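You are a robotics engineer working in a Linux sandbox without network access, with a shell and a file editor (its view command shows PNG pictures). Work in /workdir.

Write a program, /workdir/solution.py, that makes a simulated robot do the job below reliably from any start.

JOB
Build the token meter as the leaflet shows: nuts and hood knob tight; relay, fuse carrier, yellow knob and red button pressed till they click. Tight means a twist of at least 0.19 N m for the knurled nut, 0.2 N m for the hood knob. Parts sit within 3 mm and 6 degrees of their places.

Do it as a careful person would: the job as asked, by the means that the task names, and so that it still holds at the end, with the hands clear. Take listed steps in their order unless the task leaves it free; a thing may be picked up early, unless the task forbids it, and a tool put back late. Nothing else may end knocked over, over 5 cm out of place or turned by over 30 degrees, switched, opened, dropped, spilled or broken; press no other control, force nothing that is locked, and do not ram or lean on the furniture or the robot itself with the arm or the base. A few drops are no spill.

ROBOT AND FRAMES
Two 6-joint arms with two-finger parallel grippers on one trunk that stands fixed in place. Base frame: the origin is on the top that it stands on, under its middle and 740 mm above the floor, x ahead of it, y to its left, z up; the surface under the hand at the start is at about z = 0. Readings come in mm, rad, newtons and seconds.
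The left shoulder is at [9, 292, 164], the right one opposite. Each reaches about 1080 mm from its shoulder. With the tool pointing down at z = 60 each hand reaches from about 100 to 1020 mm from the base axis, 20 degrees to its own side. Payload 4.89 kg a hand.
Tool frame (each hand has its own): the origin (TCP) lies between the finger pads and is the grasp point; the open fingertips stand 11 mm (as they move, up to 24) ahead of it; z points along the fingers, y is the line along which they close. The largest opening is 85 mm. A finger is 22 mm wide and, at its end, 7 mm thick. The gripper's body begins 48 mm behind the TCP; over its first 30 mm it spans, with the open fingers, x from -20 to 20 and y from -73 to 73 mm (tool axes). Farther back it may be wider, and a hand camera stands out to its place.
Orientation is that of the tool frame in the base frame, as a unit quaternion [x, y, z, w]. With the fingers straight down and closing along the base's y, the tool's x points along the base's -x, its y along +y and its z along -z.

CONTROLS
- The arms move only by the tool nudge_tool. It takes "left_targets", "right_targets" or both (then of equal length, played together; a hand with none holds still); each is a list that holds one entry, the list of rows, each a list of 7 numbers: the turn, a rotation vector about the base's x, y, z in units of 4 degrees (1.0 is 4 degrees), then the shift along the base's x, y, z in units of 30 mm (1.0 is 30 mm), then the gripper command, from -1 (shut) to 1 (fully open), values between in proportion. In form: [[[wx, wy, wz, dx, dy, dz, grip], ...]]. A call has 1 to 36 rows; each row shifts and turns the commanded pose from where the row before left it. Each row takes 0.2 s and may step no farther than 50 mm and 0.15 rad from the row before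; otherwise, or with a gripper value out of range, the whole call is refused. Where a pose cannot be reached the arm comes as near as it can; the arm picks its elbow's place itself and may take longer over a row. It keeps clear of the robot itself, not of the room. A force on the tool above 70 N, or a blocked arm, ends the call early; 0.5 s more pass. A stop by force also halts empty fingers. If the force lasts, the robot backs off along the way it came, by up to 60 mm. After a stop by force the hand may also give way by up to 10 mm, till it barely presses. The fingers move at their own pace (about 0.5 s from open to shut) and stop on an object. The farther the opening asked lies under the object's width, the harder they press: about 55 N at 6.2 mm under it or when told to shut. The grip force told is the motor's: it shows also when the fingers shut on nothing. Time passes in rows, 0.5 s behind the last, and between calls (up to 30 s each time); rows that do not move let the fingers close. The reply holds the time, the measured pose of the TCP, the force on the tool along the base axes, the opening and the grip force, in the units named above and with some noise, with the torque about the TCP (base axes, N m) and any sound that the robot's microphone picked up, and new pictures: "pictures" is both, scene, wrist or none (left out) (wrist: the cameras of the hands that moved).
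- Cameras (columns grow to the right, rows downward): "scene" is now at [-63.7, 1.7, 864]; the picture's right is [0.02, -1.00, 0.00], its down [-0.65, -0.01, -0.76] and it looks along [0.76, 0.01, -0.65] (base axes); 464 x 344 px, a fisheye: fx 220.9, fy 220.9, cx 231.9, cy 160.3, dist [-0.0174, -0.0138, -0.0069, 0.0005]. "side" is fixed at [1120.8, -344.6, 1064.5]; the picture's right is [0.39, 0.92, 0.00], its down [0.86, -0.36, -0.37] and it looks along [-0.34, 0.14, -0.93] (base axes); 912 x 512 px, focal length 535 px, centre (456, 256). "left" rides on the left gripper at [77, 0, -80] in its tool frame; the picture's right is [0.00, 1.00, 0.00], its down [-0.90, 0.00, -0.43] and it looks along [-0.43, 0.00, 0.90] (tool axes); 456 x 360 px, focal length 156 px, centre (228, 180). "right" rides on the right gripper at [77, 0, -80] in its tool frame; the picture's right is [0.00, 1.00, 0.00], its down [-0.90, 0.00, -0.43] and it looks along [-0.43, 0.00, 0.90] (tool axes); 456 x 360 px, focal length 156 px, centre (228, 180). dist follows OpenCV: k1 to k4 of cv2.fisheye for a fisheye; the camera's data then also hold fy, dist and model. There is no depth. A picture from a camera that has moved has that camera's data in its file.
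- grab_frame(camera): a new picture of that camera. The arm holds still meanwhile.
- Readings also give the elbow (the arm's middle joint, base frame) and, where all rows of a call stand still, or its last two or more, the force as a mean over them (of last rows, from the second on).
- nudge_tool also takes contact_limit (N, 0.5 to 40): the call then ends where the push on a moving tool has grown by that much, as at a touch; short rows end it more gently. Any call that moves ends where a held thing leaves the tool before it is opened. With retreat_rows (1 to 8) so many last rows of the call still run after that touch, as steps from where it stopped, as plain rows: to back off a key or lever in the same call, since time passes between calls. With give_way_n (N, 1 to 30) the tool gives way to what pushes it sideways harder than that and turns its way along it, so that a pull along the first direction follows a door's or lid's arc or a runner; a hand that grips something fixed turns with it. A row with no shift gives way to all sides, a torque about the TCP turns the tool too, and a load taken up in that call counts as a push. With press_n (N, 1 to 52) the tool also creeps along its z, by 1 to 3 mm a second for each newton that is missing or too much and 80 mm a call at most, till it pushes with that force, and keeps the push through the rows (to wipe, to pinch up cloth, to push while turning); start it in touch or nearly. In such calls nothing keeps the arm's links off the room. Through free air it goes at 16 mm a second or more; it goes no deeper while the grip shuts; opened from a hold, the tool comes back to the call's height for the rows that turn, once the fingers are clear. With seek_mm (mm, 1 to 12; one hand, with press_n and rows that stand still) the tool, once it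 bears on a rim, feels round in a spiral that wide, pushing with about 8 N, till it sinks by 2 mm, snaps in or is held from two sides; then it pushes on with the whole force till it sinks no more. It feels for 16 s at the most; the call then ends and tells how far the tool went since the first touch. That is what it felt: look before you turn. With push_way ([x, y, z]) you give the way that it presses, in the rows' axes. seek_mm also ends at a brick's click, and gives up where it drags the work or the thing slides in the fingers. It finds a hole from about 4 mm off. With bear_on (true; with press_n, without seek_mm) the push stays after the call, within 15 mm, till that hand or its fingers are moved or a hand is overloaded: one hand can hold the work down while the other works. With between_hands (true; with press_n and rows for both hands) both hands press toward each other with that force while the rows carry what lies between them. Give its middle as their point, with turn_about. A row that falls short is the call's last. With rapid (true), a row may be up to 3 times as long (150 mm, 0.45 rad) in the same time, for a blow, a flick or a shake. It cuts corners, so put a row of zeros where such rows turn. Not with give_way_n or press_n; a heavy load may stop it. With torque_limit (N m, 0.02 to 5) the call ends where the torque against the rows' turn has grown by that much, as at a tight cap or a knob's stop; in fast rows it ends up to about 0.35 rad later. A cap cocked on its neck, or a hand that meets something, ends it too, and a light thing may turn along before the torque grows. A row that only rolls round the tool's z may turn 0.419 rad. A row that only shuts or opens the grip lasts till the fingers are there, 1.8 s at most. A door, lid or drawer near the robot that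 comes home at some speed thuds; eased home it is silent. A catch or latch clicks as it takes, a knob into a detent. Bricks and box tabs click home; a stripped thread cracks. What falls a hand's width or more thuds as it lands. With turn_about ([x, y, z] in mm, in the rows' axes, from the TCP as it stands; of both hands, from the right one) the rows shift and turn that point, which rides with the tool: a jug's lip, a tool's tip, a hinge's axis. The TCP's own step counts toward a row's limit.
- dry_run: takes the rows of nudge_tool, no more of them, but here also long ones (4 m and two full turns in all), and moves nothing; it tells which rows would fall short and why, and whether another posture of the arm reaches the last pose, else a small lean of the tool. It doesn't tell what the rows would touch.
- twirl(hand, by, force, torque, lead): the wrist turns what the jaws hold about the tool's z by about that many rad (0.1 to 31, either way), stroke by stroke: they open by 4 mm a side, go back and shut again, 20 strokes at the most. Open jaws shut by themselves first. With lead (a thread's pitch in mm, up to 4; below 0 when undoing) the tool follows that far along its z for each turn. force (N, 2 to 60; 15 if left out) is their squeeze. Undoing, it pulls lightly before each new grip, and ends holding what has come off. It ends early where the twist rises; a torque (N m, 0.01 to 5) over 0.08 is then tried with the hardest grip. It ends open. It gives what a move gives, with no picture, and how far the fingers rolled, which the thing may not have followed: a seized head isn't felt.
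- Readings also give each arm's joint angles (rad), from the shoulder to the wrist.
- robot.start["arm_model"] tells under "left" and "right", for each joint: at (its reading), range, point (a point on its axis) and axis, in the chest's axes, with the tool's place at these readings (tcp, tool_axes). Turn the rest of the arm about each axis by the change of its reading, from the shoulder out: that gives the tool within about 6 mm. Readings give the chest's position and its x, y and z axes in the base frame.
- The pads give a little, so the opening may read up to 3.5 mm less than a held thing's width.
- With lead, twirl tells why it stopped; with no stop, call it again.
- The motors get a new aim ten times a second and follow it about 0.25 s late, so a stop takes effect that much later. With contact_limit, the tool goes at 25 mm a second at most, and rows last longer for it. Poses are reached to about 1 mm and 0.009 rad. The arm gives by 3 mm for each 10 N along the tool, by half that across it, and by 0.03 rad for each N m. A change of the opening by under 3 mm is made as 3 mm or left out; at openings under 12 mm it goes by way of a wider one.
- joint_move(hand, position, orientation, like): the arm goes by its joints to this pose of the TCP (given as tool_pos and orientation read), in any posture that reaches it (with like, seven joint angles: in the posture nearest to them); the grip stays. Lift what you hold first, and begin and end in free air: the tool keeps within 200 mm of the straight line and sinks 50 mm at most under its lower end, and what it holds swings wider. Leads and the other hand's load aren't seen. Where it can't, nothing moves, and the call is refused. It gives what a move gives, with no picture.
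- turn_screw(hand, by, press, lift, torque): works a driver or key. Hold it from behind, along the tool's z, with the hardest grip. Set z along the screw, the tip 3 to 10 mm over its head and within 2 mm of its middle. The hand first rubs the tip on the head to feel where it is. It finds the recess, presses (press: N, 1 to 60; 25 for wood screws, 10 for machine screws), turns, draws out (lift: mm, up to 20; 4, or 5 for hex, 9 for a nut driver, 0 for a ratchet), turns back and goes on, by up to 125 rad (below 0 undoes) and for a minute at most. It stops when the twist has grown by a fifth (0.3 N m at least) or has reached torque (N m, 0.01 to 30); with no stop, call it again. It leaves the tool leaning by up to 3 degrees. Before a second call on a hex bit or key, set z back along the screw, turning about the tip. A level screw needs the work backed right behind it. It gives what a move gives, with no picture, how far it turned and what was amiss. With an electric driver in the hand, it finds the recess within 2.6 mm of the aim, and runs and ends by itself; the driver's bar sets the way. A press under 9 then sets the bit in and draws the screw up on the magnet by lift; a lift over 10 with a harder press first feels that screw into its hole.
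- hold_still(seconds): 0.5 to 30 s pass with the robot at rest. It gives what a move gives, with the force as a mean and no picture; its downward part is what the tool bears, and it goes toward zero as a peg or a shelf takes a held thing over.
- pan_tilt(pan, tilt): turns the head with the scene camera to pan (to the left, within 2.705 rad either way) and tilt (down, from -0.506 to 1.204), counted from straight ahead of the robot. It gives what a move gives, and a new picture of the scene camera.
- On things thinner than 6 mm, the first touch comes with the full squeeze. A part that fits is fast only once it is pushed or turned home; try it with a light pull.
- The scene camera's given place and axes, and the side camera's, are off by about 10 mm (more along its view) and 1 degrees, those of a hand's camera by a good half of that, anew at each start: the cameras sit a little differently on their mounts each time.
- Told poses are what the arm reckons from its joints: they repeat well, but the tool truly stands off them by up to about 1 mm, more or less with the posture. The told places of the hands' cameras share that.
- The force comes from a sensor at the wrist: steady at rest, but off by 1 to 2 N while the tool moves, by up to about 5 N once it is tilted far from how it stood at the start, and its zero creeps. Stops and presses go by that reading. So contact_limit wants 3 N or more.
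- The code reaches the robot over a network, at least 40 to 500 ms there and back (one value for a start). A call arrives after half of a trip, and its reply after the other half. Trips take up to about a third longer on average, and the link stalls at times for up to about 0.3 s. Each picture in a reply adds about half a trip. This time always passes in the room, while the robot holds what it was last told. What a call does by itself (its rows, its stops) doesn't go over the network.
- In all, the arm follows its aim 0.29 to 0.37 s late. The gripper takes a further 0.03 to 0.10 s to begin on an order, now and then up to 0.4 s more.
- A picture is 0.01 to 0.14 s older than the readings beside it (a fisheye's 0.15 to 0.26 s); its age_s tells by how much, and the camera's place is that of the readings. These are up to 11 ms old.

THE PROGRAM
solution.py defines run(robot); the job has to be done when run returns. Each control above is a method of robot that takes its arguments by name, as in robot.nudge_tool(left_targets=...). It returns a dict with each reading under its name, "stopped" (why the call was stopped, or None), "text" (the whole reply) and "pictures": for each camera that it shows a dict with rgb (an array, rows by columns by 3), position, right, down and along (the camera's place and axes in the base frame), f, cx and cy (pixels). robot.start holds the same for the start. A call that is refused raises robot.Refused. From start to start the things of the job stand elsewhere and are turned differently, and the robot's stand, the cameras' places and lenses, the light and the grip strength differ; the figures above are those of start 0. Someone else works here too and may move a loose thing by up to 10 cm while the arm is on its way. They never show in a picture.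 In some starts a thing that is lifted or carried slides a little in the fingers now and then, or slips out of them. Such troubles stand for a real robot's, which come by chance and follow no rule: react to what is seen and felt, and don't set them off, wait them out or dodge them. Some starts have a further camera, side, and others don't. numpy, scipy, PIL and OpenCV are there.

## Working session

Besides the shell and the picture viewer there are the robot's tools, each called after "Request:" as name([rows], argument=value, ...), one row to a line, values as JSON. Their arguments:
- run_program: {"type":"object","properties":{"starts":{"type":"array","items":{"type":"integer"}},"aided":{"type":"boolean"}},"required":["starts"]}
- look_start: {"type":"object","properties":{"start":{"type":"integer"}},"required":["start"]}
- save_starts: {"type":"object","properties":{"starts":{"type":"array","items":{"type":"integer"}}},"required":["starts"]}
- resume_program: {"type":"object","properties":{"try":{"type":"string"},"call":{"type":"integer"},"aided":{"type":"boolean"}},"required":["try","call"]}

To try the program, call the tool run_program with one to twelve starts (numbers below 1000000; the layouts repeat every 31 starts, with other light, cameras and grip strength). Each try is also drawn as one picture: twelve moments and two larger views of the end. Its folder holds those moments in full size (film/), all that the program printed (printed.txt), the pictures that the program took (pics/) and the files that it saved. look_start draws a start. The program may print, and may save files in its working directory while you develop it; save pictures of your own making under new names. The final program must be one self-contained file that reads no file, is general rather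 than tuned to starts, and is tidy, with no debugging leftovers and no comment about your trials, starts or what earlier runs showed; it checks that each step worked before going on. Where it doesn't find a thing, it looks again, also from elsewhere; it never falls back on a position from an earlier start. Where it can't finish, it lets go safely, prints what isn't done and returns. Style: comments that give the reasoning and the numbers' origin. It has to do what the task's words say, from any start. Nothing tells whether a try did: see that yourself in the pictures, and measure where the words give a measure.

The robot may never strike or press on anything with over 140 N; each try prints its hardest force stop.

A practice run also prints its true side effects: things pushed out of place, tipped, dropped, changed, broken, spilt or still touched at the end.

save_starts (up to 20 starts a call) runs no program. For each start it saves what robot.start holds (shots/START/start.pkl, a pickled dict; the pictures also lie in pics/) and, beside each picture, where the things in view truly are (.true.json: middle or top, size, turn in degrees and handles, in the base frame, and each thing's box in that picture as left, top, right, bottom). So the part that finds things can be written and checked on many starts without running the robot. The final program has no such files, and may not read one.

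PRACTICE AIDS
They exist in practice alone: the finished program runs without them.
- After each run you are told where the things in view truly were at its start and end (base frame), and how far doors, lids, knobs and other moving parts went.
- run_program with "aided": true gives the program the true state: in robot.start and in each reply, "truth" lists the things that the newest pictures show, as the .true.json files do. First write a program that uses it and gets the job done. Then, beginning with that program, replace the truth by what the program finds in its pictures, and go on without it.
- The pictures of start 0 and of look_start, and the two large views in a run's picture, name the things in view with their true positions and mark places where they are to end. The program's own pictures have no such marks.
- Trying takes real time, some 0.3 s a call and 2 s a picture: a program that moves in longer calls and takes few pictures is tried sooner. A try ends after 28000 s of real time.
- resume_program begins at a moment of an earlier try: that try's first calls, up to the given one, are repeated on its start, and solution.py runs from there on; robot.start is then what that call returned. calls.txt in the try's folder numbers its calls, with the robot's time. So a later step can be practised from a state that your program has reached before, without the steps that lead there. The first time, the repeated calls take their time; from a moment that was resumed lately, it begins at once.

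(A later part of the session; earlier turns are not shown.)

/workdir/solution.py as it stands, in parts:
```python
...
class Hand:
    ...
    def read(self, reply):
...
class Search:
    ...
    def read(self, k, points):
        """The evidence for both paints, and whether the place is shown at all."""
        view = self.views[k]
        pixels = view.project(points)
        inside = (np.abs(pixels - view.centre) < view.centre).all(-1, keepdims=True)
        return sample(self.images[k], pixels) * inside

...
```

```bash
cd /workdir && wc -l solution.py && sed -n 1,120p solution.py
```

```text
2087 solution.py
"""Builds the token meter in the leaflet's order, guided by the hand cameras and the wrist forces.

Lengths are in mm, angles in degrees, forces in N. A pose is a 4 x 4 matrix.
"""
import contextlib
import dataclasses
import functools
import itertools
import math
import re

import cv2
import numpy as np
from scipy.spatial.transform import Rotation


class Trouble(Exception):
    """A step did not work out. The message says what was seen or felt."""


class Slipped(Trouble):
    """The part fell out of the fingers."""


# ---------------------------------------------------------------- geometry

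def pose(position=(0, 0, 0), axes=np.eye(3)):
    T = np.eye(4)
    T[:3, :3], T[:3, 3] = axes, position
    return T


def turn(axis, angle):
    return pose(axes=Rotation.from_euler(axis, angle, degrees=True).as_matrix())


def shift(x=0.0, y=0.0, z=0.0):
    return pose((x, y, z))


def flat(x, y, yaw=0.0, z=0.0):
    return shift(x, y, z) @ turn('z', yaw)


def nudged(T, step):
    """T shifted along its own axes by step[:3] and turned about them by step[3:]."""
    return T @ pose(step[:3], Rotation.from_rotvec(np.radians(step[3:])).as_matrix())


def change(A, B):
    """The step by which A is nudged to B."""
    T = inv(A) @ B
    return np.r_[T[:3, 3], Rotation.from_matrix(T[:3, :3]).as_rotvec(degrees=True)]


def inv(T):
    return np.linalg.inv(T)


def apply(T, points):
    return np.asarray(points, float) @ T[:3, :3].T + T[:3, 3]


def unit(v):
    return v / np.maximum(np.linalg.norm(v, axis=-1, keepdims=True), 1e-9)


def yaw_of(T):
    return math.degrees(math.atan2(T[1, 0], T[0, 0]))


def apart(A, B):
    """Distance and angle between two poses."""
    return (np.linalg.norm(A[:3, 3] - B[:3, 3]),
            math.degrees(Rotation.from_matrix(A[:3, :3].T @ B[:3, :3]).magnitude()))


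def box(x, y, size_x, size_y, z0, z1):
    """An upright box, as its lowest and its highest corner."""
    return (x - size_x / 2, y - size_y / 2, z0, x + size_x / 2, y + size_y / 2, z1)


def loop(x, y, size_x, size_y, z):
    """The four sides of a level rectangle."""
    corners = [(x + i * size_x / 2, y + j * size_y / 2, z)
               for i, j in ((-1, -1), (1, -1), (1, 1), (-1, 1))]
    return [(corners[k - 1], corners[k]) for k in range(4)]


def box_lines(b):
    outline = ((b[0] + b[3]) / 2, (b[1] + b[4]) / 2, b[3] - b[0], b[4] - b[1])
    low, high = loop(*outline, b[2]), loop(*outline, b[5])
    return low + high + [(a[0], c[0]) for a, c in zip(low, high)]


def walls(x, y, size_x, size_y, thick, z0, z1):
    """The four boxes that make an open frame."""
    dx, dy = (size_x - thick) / 2, (size_y - thick) / 2
    return ([box(x + s * dx, y, thick, size_y, z0, z1) for s in (-1, 1)]
            + [box(x, y + s * dy, size_x, thick, z0, z1) for s in (-1, 1)])


# ---------------------------------------------------------------- the parts

class Shape:
    """What a camera can see of a thing.

    boxes and upright rods (x, y, radius, z0, z1) are solids with sharp edges; fill are boxes that
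    only hide; lines and level rings (x, y, radius, z) are further edges.
    """

    def __init__(self, boxes=(), rods=(), lines=(), rings=(), fill=()):
        self.boxes = np.array([*boxes, *fill], float).reshape(-1, 6)
        self.rods = np.array(rods, float).reshape(-1, 5)
        self.lines = np.array([*(line for b in boxes for line in box_lines(b)), *lines], float)
        self.rings = [*rings, *((x, y, r, z) for x, y, r, *ends in rods for z in ends)]

    def edges(self, eye, spacing):
        """Points along the edges as seen from eye, and the edges' directions there."""
        lines = list(self.lines)
```

```bash
cd /workdir && sed -n 120,420p solution.py
```

```text
        lines = list(self.lines)
        for x, y, r, *ends in self.rods:
            d = eye[:2] - (x, y)
            if np.hypot(*d) > 1.2 * r:
                for s in (-1, 1):
                    a = math.atan2(d[1], d[0]) + s * math.acos(r / np.hypot(*d))
                    lines.append(np.array([(x + r * math.cos(a), y + r * math.sin(a), z)
                                           for z in ends]))
        points, tangents = [], []
        for a, b in lines:
            count = round(np.linalg.norm(b - a) / spacing)
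            points.append(np.linspace(a, b, count + 2)[1:-1])
            tangents.append(np.tile(unit(b - a), (count, 1)))
        for x, y, r, z in self.rings:
            a = np.linspace(0, 2 * np.pi, max(8, round(2 * np.pi * r / spacing)), endpoint=False)
            points.append(np.c_[x + r * np.cos(a), y + r * np.sin(a), 0 * a + z])
            tangents.append(np.c_[-np.sin(a), np.cos(a), 0 * a])
        return np.vstack(points), np.vstack(tangents)

    def depths(self, eye, rays, grow=0.0):
        """After how many of its lengths each ray meets each solid, grown by that much."""
        rays = np.where(np.abs(rays) < 1e-9, 1e-9, rays)[:, None]
        a, b = (self.boxes[:, :3] - grow - eye) / rays, (self.boxes[:, 3:] + grow - eye) / rays
        centres = self.rods[:, :2] - eye[:2]
        level = (rays[..., :2] ** 2).sum(-1)
        middle = (rays[..., :2] * centres).sum(-1) / level
        miss = ((centres ** 2).sum(-1) - (self.rods[:, 2] + grow) ** 2) / level
        half = np.sqrt(np.maximum(middle ** 2 - miss, 0))
        c, d = ((self.rods[:, k] + s * grow - eye[2]) / rays[..., 2] for k, s in ((3, -1), (4, 1)))
        enter = np.c_[np.minimum(a, b).max(-1), np.maximum(middle - half, np.minimum(c, d))]
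        leave = np.c_[np.maximum(a, b).min(-1), np.minimum(middle + half, np.maximum(c, d))]
        return np.where(np.maximum(enter, 0) < leave, enter, np.inf)

    def hides(self, eye, points, grow=-0.15):
        """Whether the solids stand between the eye and each point."""
        return (self.depths(eye, points - eye, grow) < 1).any(-1)


@dataclasses.dataclass(frozen=True)
class Grip:
    """Fingers that close along an axis of the part, with their tips so high above its foot."""
    axis: str
    width: float
    tips: float
    x: float = 0.0
    y: float = 0.0


@dataclasses.dataclass(eq=False)
class Kind:
    """A kind of part. Its frame lies in the middle of its foot, as it stands in the meter."""
    name: str
    paints: tuple           # that of the shape's first solid, and that of the others
    size: tuple
    shape: Shape
    grips: tuple = ()       # the first one leaves room for the fingers inside the meter
    turns: tuple = (0, 180)  # yaws at which it is the same
    bulk: list = None       # boxes to keep clear of

    def __post_init__(self):
        self.bulk = self.bulk or [box(0, 0, *self.size[:2], 0, self.size[2])]

    def coats(self):
        """Each paint with boxes round the solids that wear it."""
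        rods = [box(x, y, 2 * r, 2 * r, *ends) for x, y, r, *ends in self.shape.rods]
        solids = [*self.shape.boxes, *rods]
        return zip(self.paints, (solids[:1], solids[1:]))


def block(name, paint, size, tips):
    """A plug-in block with a lead-in bevel round its foot."""
    x, y, z = size
    lines = loop(0, 0, x - 2.4, y - 2.4, 0)
    return Kind(name, (paint, paint), size, Shape([box(0, 0, x, y, 1.2, z)], lines=lines),
                (Grip('x', x, tips), Grip('y', y, tips)))


def cylinder(name, paint, width, tips=5):
    """A round part, 18 mm high."""
    return Kind(name, (paint, paint), (width, width, 18), Shape(rods=[(0, 0, width / 2, 0, 18)]),
                (Grip('y', width, tips),), ROUND)


ROUND = tuple(range(0, 360, 15))
STUDS = ((15, 30), (95, 46))
SHAFT, POST, ROD = (-88, 0), (-25, 0), (100, -3)
RIMS = ((-90, -42, 40.4, 34.4), (-45, -42, 24.2, 30.2), (-8, -42, 16.2, 28.2))
STANDOFFS = ((-104, 56), (-36, 56), (-104, 24), (-36, 24))
PEGS = [box(i * 115.3, j * 70.2, 5.6, 5.6, 8, 19.6) for i in (-1, 1) for j in (-1, 1)]

PLATE = Kind('back plate', ('grey', 'grey'), (248, 158, 8), Shape(
    [box(0, 0, 248, 158, 0, 8), *PEGS],
    [(*at, 4.15, 8, 16) for at in STANDOFFS] + [(*at, 1.8, 16, 22.5) for at in STANDOFFS[:3]]
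    + [(*at, 3, 8, 48) for at in STUDS]
    + [(*SHAFT, 6.6, 8, 16), (*SHAFT, 3, 16, 84), (*POST, 3.7, 8, 64), (*POST, 3, 64, 82),
       (*ROD, 6.2, 8, 14), (*ROD, 3, 14, 84)],
    [line for x, y, a, b in RIMS
     for line in box_lines(box(x, y, a, b, 8, 16)) + loop(x, y, a - 3, b - 3, 16)],
    fill=[wall for rim in RIMS for wall in walls(*rim, 1.5, 8, 16)]),
    turns=(0,),
    bulk=[box(0, 0, 248, 158, 0, 8), *PEGS, *(box(*rim, 0, 16) for rim in RIMS),
          *(box(*at, 8, 8, 0, 22) for at in STANDOFFS), *(box(*at, 8, 8, 0, 50) for at in STUDS),
          *(box(*at, 8, 8, 0, 86) for at in (SHAFT, POST, ROD))])

TRANSFORMER = Kind('transformer', ('black', 'yellow'), (36, 30, 32), Shape(
    [box(0, 0, 36, 30, 0, 26)], lines=loop(0, 0, 18, 29.5, 32),
    fill=[box(0, 0, 18, 29.5, 26, 31.5)]), (Grip('x', 36, 11), Grip('y', 30, 14)))
BOARD = Kind('timer board', ('green', 'black'), (80, 44, 26), Shape(
    [box(0, 0, 80, 44, 0, 2), box(0, 0, 41, 21, 2, 26), box(-31.3, 0, 9, 14, 2, 4)],
    [(31, -5, 2.5, 2, 11), (31, -13, 2.5, 2, 11)],
    rings=[(x + 70, y - 40, 2.8, 2) for x, y in STANDOFFS[:3]]),
    (Grip('x', 42, 13), Grip('y', 21, 10)), (0,),
    [box(0, 0, 80, 44, 0, 3), box(0, 0, 42, 21, 0, 26), box(31, -9, 5, 13, 0, 11)])
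RELAY = block('relay', 'blue', (20, 26, 32), 19)
FUSE = block('fuse carrier', 'red', (12, 24, 30), 16)
BLOCKS = (RELAY, FUSE)
TRACK = Kind('token track', ('white', 'white'), (100, 42, 24), Shape(
    [box(0, 0, 60, 42, 0, 12), box(-40, 0, 20, 42, 0, 24), box(40, 0, 20, 42, 0, 24)],
    [(-18, -12, 2, 12, 19), (4, -12, 2, 12, 19)],
    rings=[(-40, -8, 3.5, 24), (40, 8, 3.5, 24), (12, 9, 7.5, 12)]),
    (Grip('y', 42, 2), Grip('x', 20, 14, 40), Grip('x', 20, 14, -40)), (0,),
    [box(0, 0, 100, 42, 0, 12), box(-40, 0, 20, 42, 0, 24), box(40, 0, 20, 42, 0, 24),
     box(-18, -12, 4, 4, 12, 19), box(4, -12, 4, 4, 12, 19)])
MAGNET = cylinder('magnet', 'black', 14, 8.5)
RAIL = Kind('gauge rail', ('brass', 'brass'), (36, 12, 11), Shape(
    [box(0, 0, 36, 12, 0, 11)], rings=[(x, 0, 2.4, z) for x in (-11, 11) for z in (0, 11)]),
    (Grip('y', 12, 2), Grip('x', 36, 2)))
COVER = Kind('track cover', ('orange', 'veiled'), (100, 42, 18), Shape(
    [box(0, 0, 28, 12, 4, 18)], lines=loop(0, 0, 100, 42, 4),
    rings=[(-40, -8, 3.5, 4), (40, 8, 3.5, 4)]),
    (Grip('y', 12, 6), Grip('x', 28, 6)),
    bulk=[box(0, 0, 100, 42, 0, 4), box(0, 0, 28, 12, 0, 18)])
NUT = Kind('knurled nut', ('black', 'brass'), (24.8, 24.8, 15), Shape(
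    rods=[(0, 0, 3.4, -0.1, 15.1), (0, 0, 12.2, 6, 15), (0, 0, 7, 0, 6)]),
    (Grip('y', 24.8, 7),), ROUND, [box(0, 0, 24.8, 24.8, 6, 15), box(0, 0, 14, 14, 0, 6)])
CUP = Kind('cash cup', ('green', 'green'), (80, 44, 40), Shape(
    lines=box_lines(box(0, 0, 80, 44, 0, 40)) + loop(0, 0, 76, 40, 40),
    fill=[box(0, 0, 80, 44, 0, 2), *walls(0, 0, 80, 44, 2, 0, 40)]),
    (Grip('y', 44, 15), Grip('y', 44, 26), Grip('x', 80, 24)))
HOOD = Kind('hood', ('beige', 'grey'), (244, 154, 81), Shape(
    [box(0, 0, 244, 154, 0, 61), box(36, 0, 28, 54, 61, 81)],
    lines=loop(-70, 40, 50, 28, 61) + loop(36, 0, 4.8, 29.5, 81),
    rings=[(*at, 4.5, 61) for at in (SHAFT, POST, ROD)]),
    (Grip('x', 30, 63, 36),), (0,), [box(0, 0, 244, 154, 0, 61), box(36, 0, 30, 56, 0, 81)])
HOOD_KNOB = cylinder('hood knob', 'black', 26.6)
BUTTON = cylinder('red button', 'red', 18)
MINUTES_KNOB = cylinder('yellow knob', 'yellow', 24.4)
KNOBS = (HOOD_KNOB, BUTTON, MINUTES_KNOB)

# The leaflet is an A3 board that leans back by 30 degrees from the front edge of a flat foot.
LEAFLET_BOARD = shift(97, 0, 7) @ turn('y', -30)
LEAFLET = Kind('leaflet', ('grey', 'grey'), (198, 420, 265), Shape(
    [box(0, 0, 198, 420, 0, 5)],
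    lines=[apply(LEAFLET_BOARD @ turn('y', -90), side) for side in loop(148.5, 0, 297, 420, 0)],
    fill=[box(91 - 0.577 * z, 0, 12, 412, z - 16, z) for z in range(18, 265, 20)]),
    turns=(0,), bulk=[box(0, 0, 198, 420, 0, 6), box(-25, 0, 120, 256, 0, 90)])

# A charger with four tall handsets stands before the trunk. The boxes are 100 mm wider than it
# is, since the robot does not always stand at the same place along the table.
FURNITURE = [box(140, -15, 200, 360, 0, 125), box(192, -15, 40, 324, 0, 242),
             box(185, 42, 50, 210, 0, 292)]


@dataclasses.dataclass(eq=False)
class Thing:
    kind: Kind
    pose: np.ndarray
    fitted: bool = False
    lost: bool = False   # it may lie any way up, somewhere near that pose

    def solids(self, spare=0):
        board = [(shift(z=spare) @ self.pose @ LEAFLET_BOARD, [box(-1, 0, 6, 424, 0, 298)])]
        return [(self.pose, self.kind.bulk), *(board if self.kind is LEAFLET else [])]

    def middle(self):
        return apply(self.pose, (0, 0, self.kind.size[2] / 2))


@dataclasses.dataclass
class Step:
    """A part and its place in the frame of its base.

    The part is clear of its seat when it is entry above that place. Lowered gently, it has found
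    the seat if it comes nearer than engaged; on the seat's rim it stops at least 2 mm higher.
    """
    kind: Kind
    place: np.ndarray
    entry: float
    engaged: float = 2.5
    finish: str = 'set'
    base: Kind = PLATE


# The leaflet's order. The magnet goes before the rail, which would leave the fingers no room.
STEPS = [
    Step(TRANSFORMER, shift(-90, -42, 8), 8),
    Step(BOARD, shift(-70, 40, 16), 8),
    Step(RELAY, shift(-45, -42, 8), 9, 10.5, 'click'),
    Step(FUSE, shift(-8, -42, 8), 9, 10.5, 'click'),
    Step(TRACK, shift(55, 38, 8), 41),
    Step(MAGNET, shift(12, 9, 5), 7, base=TRACK),
    Step(RAIL, shift(-7, -12, 12), 8, base=TRACK),
    Step(COVER, shift(55, 38, 32), 17),
    Step(NUT, shift(*STUDS[0], 36), 12, 8, 'screw'),
    Step(NUT, shift(*STUDS[1], 36), 12, 8, 'screw'),
    Step(CUP, shift(62, -42, 8), 5, 2),
    Step(HOOD, shift(0, 0, 8), 20),
    Step(HOOD_KNOB, shift(*POST, 69), 13, 7.6, 'screw'),
    Step(BUTTON, shift(*ROD, 71), 13, 9.5, 'click'),
    Step(MINUTES_KNOB, shift(*SHAFT, 71), 13, 9.5, 'click'),
]


# ---------------------------------------------------------------- fitting edges in pictures

def sample(image, pixels):
    """The colours at any array of picture positions, interpolated."""
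    count = pixels.size // 2
    grid = np.resize((pixels - 0.5).astype(np.float32), (count // 1024 + 1, 1024, 2))
    found = cv2.remap(image, grid, None, cv2.INTER_LINEAR, borderMode=cv2.BORDER_REPLICATE)
    return found.reshape(-1, 3)[:count].reshape(*pixels.shape[:-1], 3)


def trust_in(slopes):
    """From 0 to 1, how surely these are edges. The grain gives about 5 grey levels a pixel."""
    return np.clip((slopes - 5) / 20, 0, 1)


def edge_offsets(image, pixels, normals, reach):
    """How far along each normal the best edge lies, and how much it is to be trusted."""
    steps = np.arange(-reach - 1.0, reach + 1.01, 0.5)
    line = pixels[:, None] + steps[:, None] * normals[:, None]
    along = (normals[:, ::-1] * (1, -1))[:, None]
    profile = sum(sample(image, line + k * along) for k in (-1, 0, 1)) / 3
    slope = np.linalg.norm(profile[:, 2:] - profile[:, :-2], axis=-1)
    low, middle, high = slope[:, :-2], slope[:, 1:-1], slope[:, 2:]
    at = steps[2:-2]
    peaks = np.where((middle >= low) & (middle > high), middle, 0)
    best = np.arange(len(pixels)), (peaks * np.exp(-(at / reach) ** 2)).argmax(1)
    low, middle, high = low[best], middle[best], high[best]
    vertex = np.clip(0.25 * (high - low) / np.maximum(2 * middle - low - high, 1e-3), -0.5, 0.5)
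    return at[best[1]] + vertex, trust_in(peaks[best])


def hand_shape(gap):
    """The fingers, their slanting links and the palm, as they stand in the camera's way."""
    g, t = gap / 2, fingertip(gap)
    links = [box(0, s * y, 39, 17, z - 8, z + 8)
             for s in (-1, 1) for y, z in np.linspace((13, -78), (g + 8, t - 45), 5)]
    outer = [box(0, s * (g + 36), 27, 44, -100, t - 52) for s in (-1, 1)]
    return Shape(fill=finger_boxes(gap) + links + outer + [box(0, 0, 60, 76, -90, -66)])


def pad_edges(gap):
    """The sharp edges of the two pads that face the camera."""
    g, t = gap / 2 + 0.13, fingertip(gap) + 0.65
    return Shape(lines=[line for s in (-1, 1) for a, b in [(s * g, s * (g + 6.7))] for line in (
        ((11, a, t - 37.5), (11, a, t - 3)), ((11, b, t - 37.5), (11, b, t - 3)),
        ((11, a, t - 37.5), (11, b, t - 37.5)), ((11, a, t - 3), (11, b, t - 3)),
        ((-11, a, t - 37.5), (-11, a, t - 3)), ((-8, a, t), (8, a, t)))])


class View:
    """The newest picture of a hand's camera."""

    def __init__(self, hand):
        picture = hand.reply['pictures'][hand.side]
        self.rgb = picture['rgb'].astype(np.float32)
        self.focal, self.centre = picture['f'], np.array([picture['cx'], picture['cy']])
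        axes = np.array([picture[name] for name in ('right', 'down', 'along')]).T
        self.told = pose(picture['position'], Rotation.from_matrix(axes).as_matrix())
        self.hand, self.tool, self.gap = hand, hand.tool, hand.gap
        self.fingers = hand_shape(self.gap)

    def colours(self):
        eye, rays = self.camera[:3, 3], self.rays
        ground = eye[:2] - eye[2] * rays[..., :2] / np.minimum(rays[..., 2:], -1e-3)
        return Colours(self.rgb, silhouette(self, self.tool, self.fingers.boxes), ground)

    def rays(self):
        """The direction in which each pixel looks."""
        rows, columns = np.indices(self.rgb.shape[:2]) + 0.5
        local = (np.dstack([columns, rows]) - self.centre) / self.focal
        return np.dstack([local, np.ones_like(rows)]) @ self.camera[:3, :3].T

    def sharpness(self):
        slopes = np.dstack([cv2.Sobel(self.rgb, -1, *way) / 8 for way in ((1, 0), (0, 1))])
        return trust_in(np.linalg.norm(slopes, axis=-1))

    @property
    def camera(self):
        return self.told @ self.hand.mount

    def project(self, points):
        camera = self.camera
        local = (points - camera[:3, 3]) @ camera[:3, :3]
        return self.focal * local[..., :2] / np.maximum(local[..., 2:], 1) + self.centre
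```

```bash
cd /workdir && grep -n "the parts$" src/*.py && grep -n "def arm_posture" -A48 solution.py
```

```text
src/m2_parts.py:3:# ---------------------------------------------------------------- the parts
531:def arm_posture(side, tools):
532-    """Solves the arm for a stack of tool poses.
533-
534-    Returns its links as (start, end, radius), the wrist's roll and the slack to its nearest limit.
535-    The lengths and side offsets are those of robot.start['arm_model'].
536-    """
537-    inward = 1.0 if side == 'right' else -1.0
538-    base = np.array([60.0, -420.0 * inward, 164.0])
539-    x, z, tcp = tools[:, :3, 0], tools[:, :3, 2], tools[:, :3, 3]
540-    wrist = tcp - 242 * z
541-    d = wrist - base
542-    radius = np.hypot(d[:, 0], d[:, 1])
543-    swing = np.arctan2(d[:, 1], d[:, 0]) - inward * np.arcsin(134 / np.maximum(radius, 134))
544-    ahead = np.c_[np.cos(swing), np.sin(swing), 0 * swing]
545-    across = np.c_[-np.sin(swing), np.cos(swing), 0 * swing]
546-    axis = unit(np.cross(z, across))
547-    knuckle = wrist - 100 * axis
548-    out, up = ((knuckle - base) * ahead).sum(1), knuckle[:, 2] - base[2]
549-    span = np.hypot(out, up)
550-    bend = np.arccos(np.clip((span ** 2 + 425 ** 2 - 392 ** 2) / (2 * 425 * span), -1, 1))
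551-    rise = (np.arctan2(up, out) + bend)[:, None]
552-    elbow = base + 425 * (np.cos(rise) * ahead + np.sin(rise) * (0, 0, 1))
553-    roll = np.degrees(np.arctan2(-(x * np.cross(z, axis)).sum(1), -(x * axis).sum(1)))
554-    # Near full stretch (817) the elbow drops fast, and the wrist rolls 175 degrees at most.
555-    slack = np.minimum(np.minimum(span - 250, 812 - span), 2 * (172 - np.abs(roll)))
556-    n = inward * across
557-    links = [(base + 138 * n, elbow + 138 * n, 56), (elbow + 10 * n, elbow + 150 * n, 76),
558-             (0.25 * base + 0.75 * elbow + 138 * n, elbow + 138 * n, 78),
559-             (elbow + 7 * n, knuckle - 127 * n, 54), (knuckle - 150 * n, knuckle, 58),
560-             (knuckle - 15 * axis, wrist, 50), (wrist - 15 * z, tcp - 140 * z, 48)]
561-    return links, roll, slack
562-
563-
564-class Solids:
565-    """Boxes in any pose, gathered from (pose, boxes) pairs."""
566-
567-    def __init__(self, groups):
568-        boxes = [(T, np.array(b, float)) for T, group in groups for b in group]
569-        self.centres = np.array([apply(T, (b[:3] + b[3:]) / 2) for T, b in boxes])
570-        self.axes = np.array([T[:3, :3] for T, _ in boxes])
571-        self.halves = np.array([(b[3:] - b[:3]) / 2 for _, b in boxes])
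572-
573-    def lowest(self, frames):
574-        """The lowest height of these boxes as they ride on each of the frames."""
575-        up = frames[:, 2, :3]
576-        hang = (np.abs(up @ self.axes) * self.halves[:, None]).sum(-1)
577-        return (self.centres @ up.T - hang).min(0) + frames[:, 2, 3]
578-
579-    def distance_to_points(self, points):
```

```bash
cd /workdir && sed -n 1,10p src/m2_parts.py && grep -n "side offsets" src/*.py
```

```text
# ---------------------------------------------------------------- the parts

class Shape:
    """What a camera can see of a thing.

    boxes and upright rods (x, y, radius, z0, z1) are solids with sharp edges; fill are boxes that
    only hide; lines and level rings (x, y, radius, z) are further edges.
    """
src/m4_planning.py:32:    The lengths and side offsets are those of robot.start['arm_model'].
```

```bash
cd /workdir && python3 - <<'E'
p='src/m2_parts.py'; s=open(p).read()
s=s.replace("# ---------------------------------------------------------------- the parts\n\n","# ---------------------------------------------------------------- the parts\n# The sizes are the parts' own; their holes, rims and seats are measured in pictures of them.\n\n",1)
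open(p,'w').write(s)
p='src/m4_planning.py'; s=open(p).read()
s=s.replace("    The lengths and side offsets are those of robot.start['arm_model'].\n","    The lengths and side offsets are those of robot.start['arm_model']; the radii take in the\n    joints' housings.\n",1)
open(p,'w').write(s)
E
python3 build.py final && python3 -m py_compile solution.py && awk 'length>100' solution.py | wc -l && grep -c '#D' solution.py; cp solution.py final_A.py
```

```text
2089 lines
0
0
```

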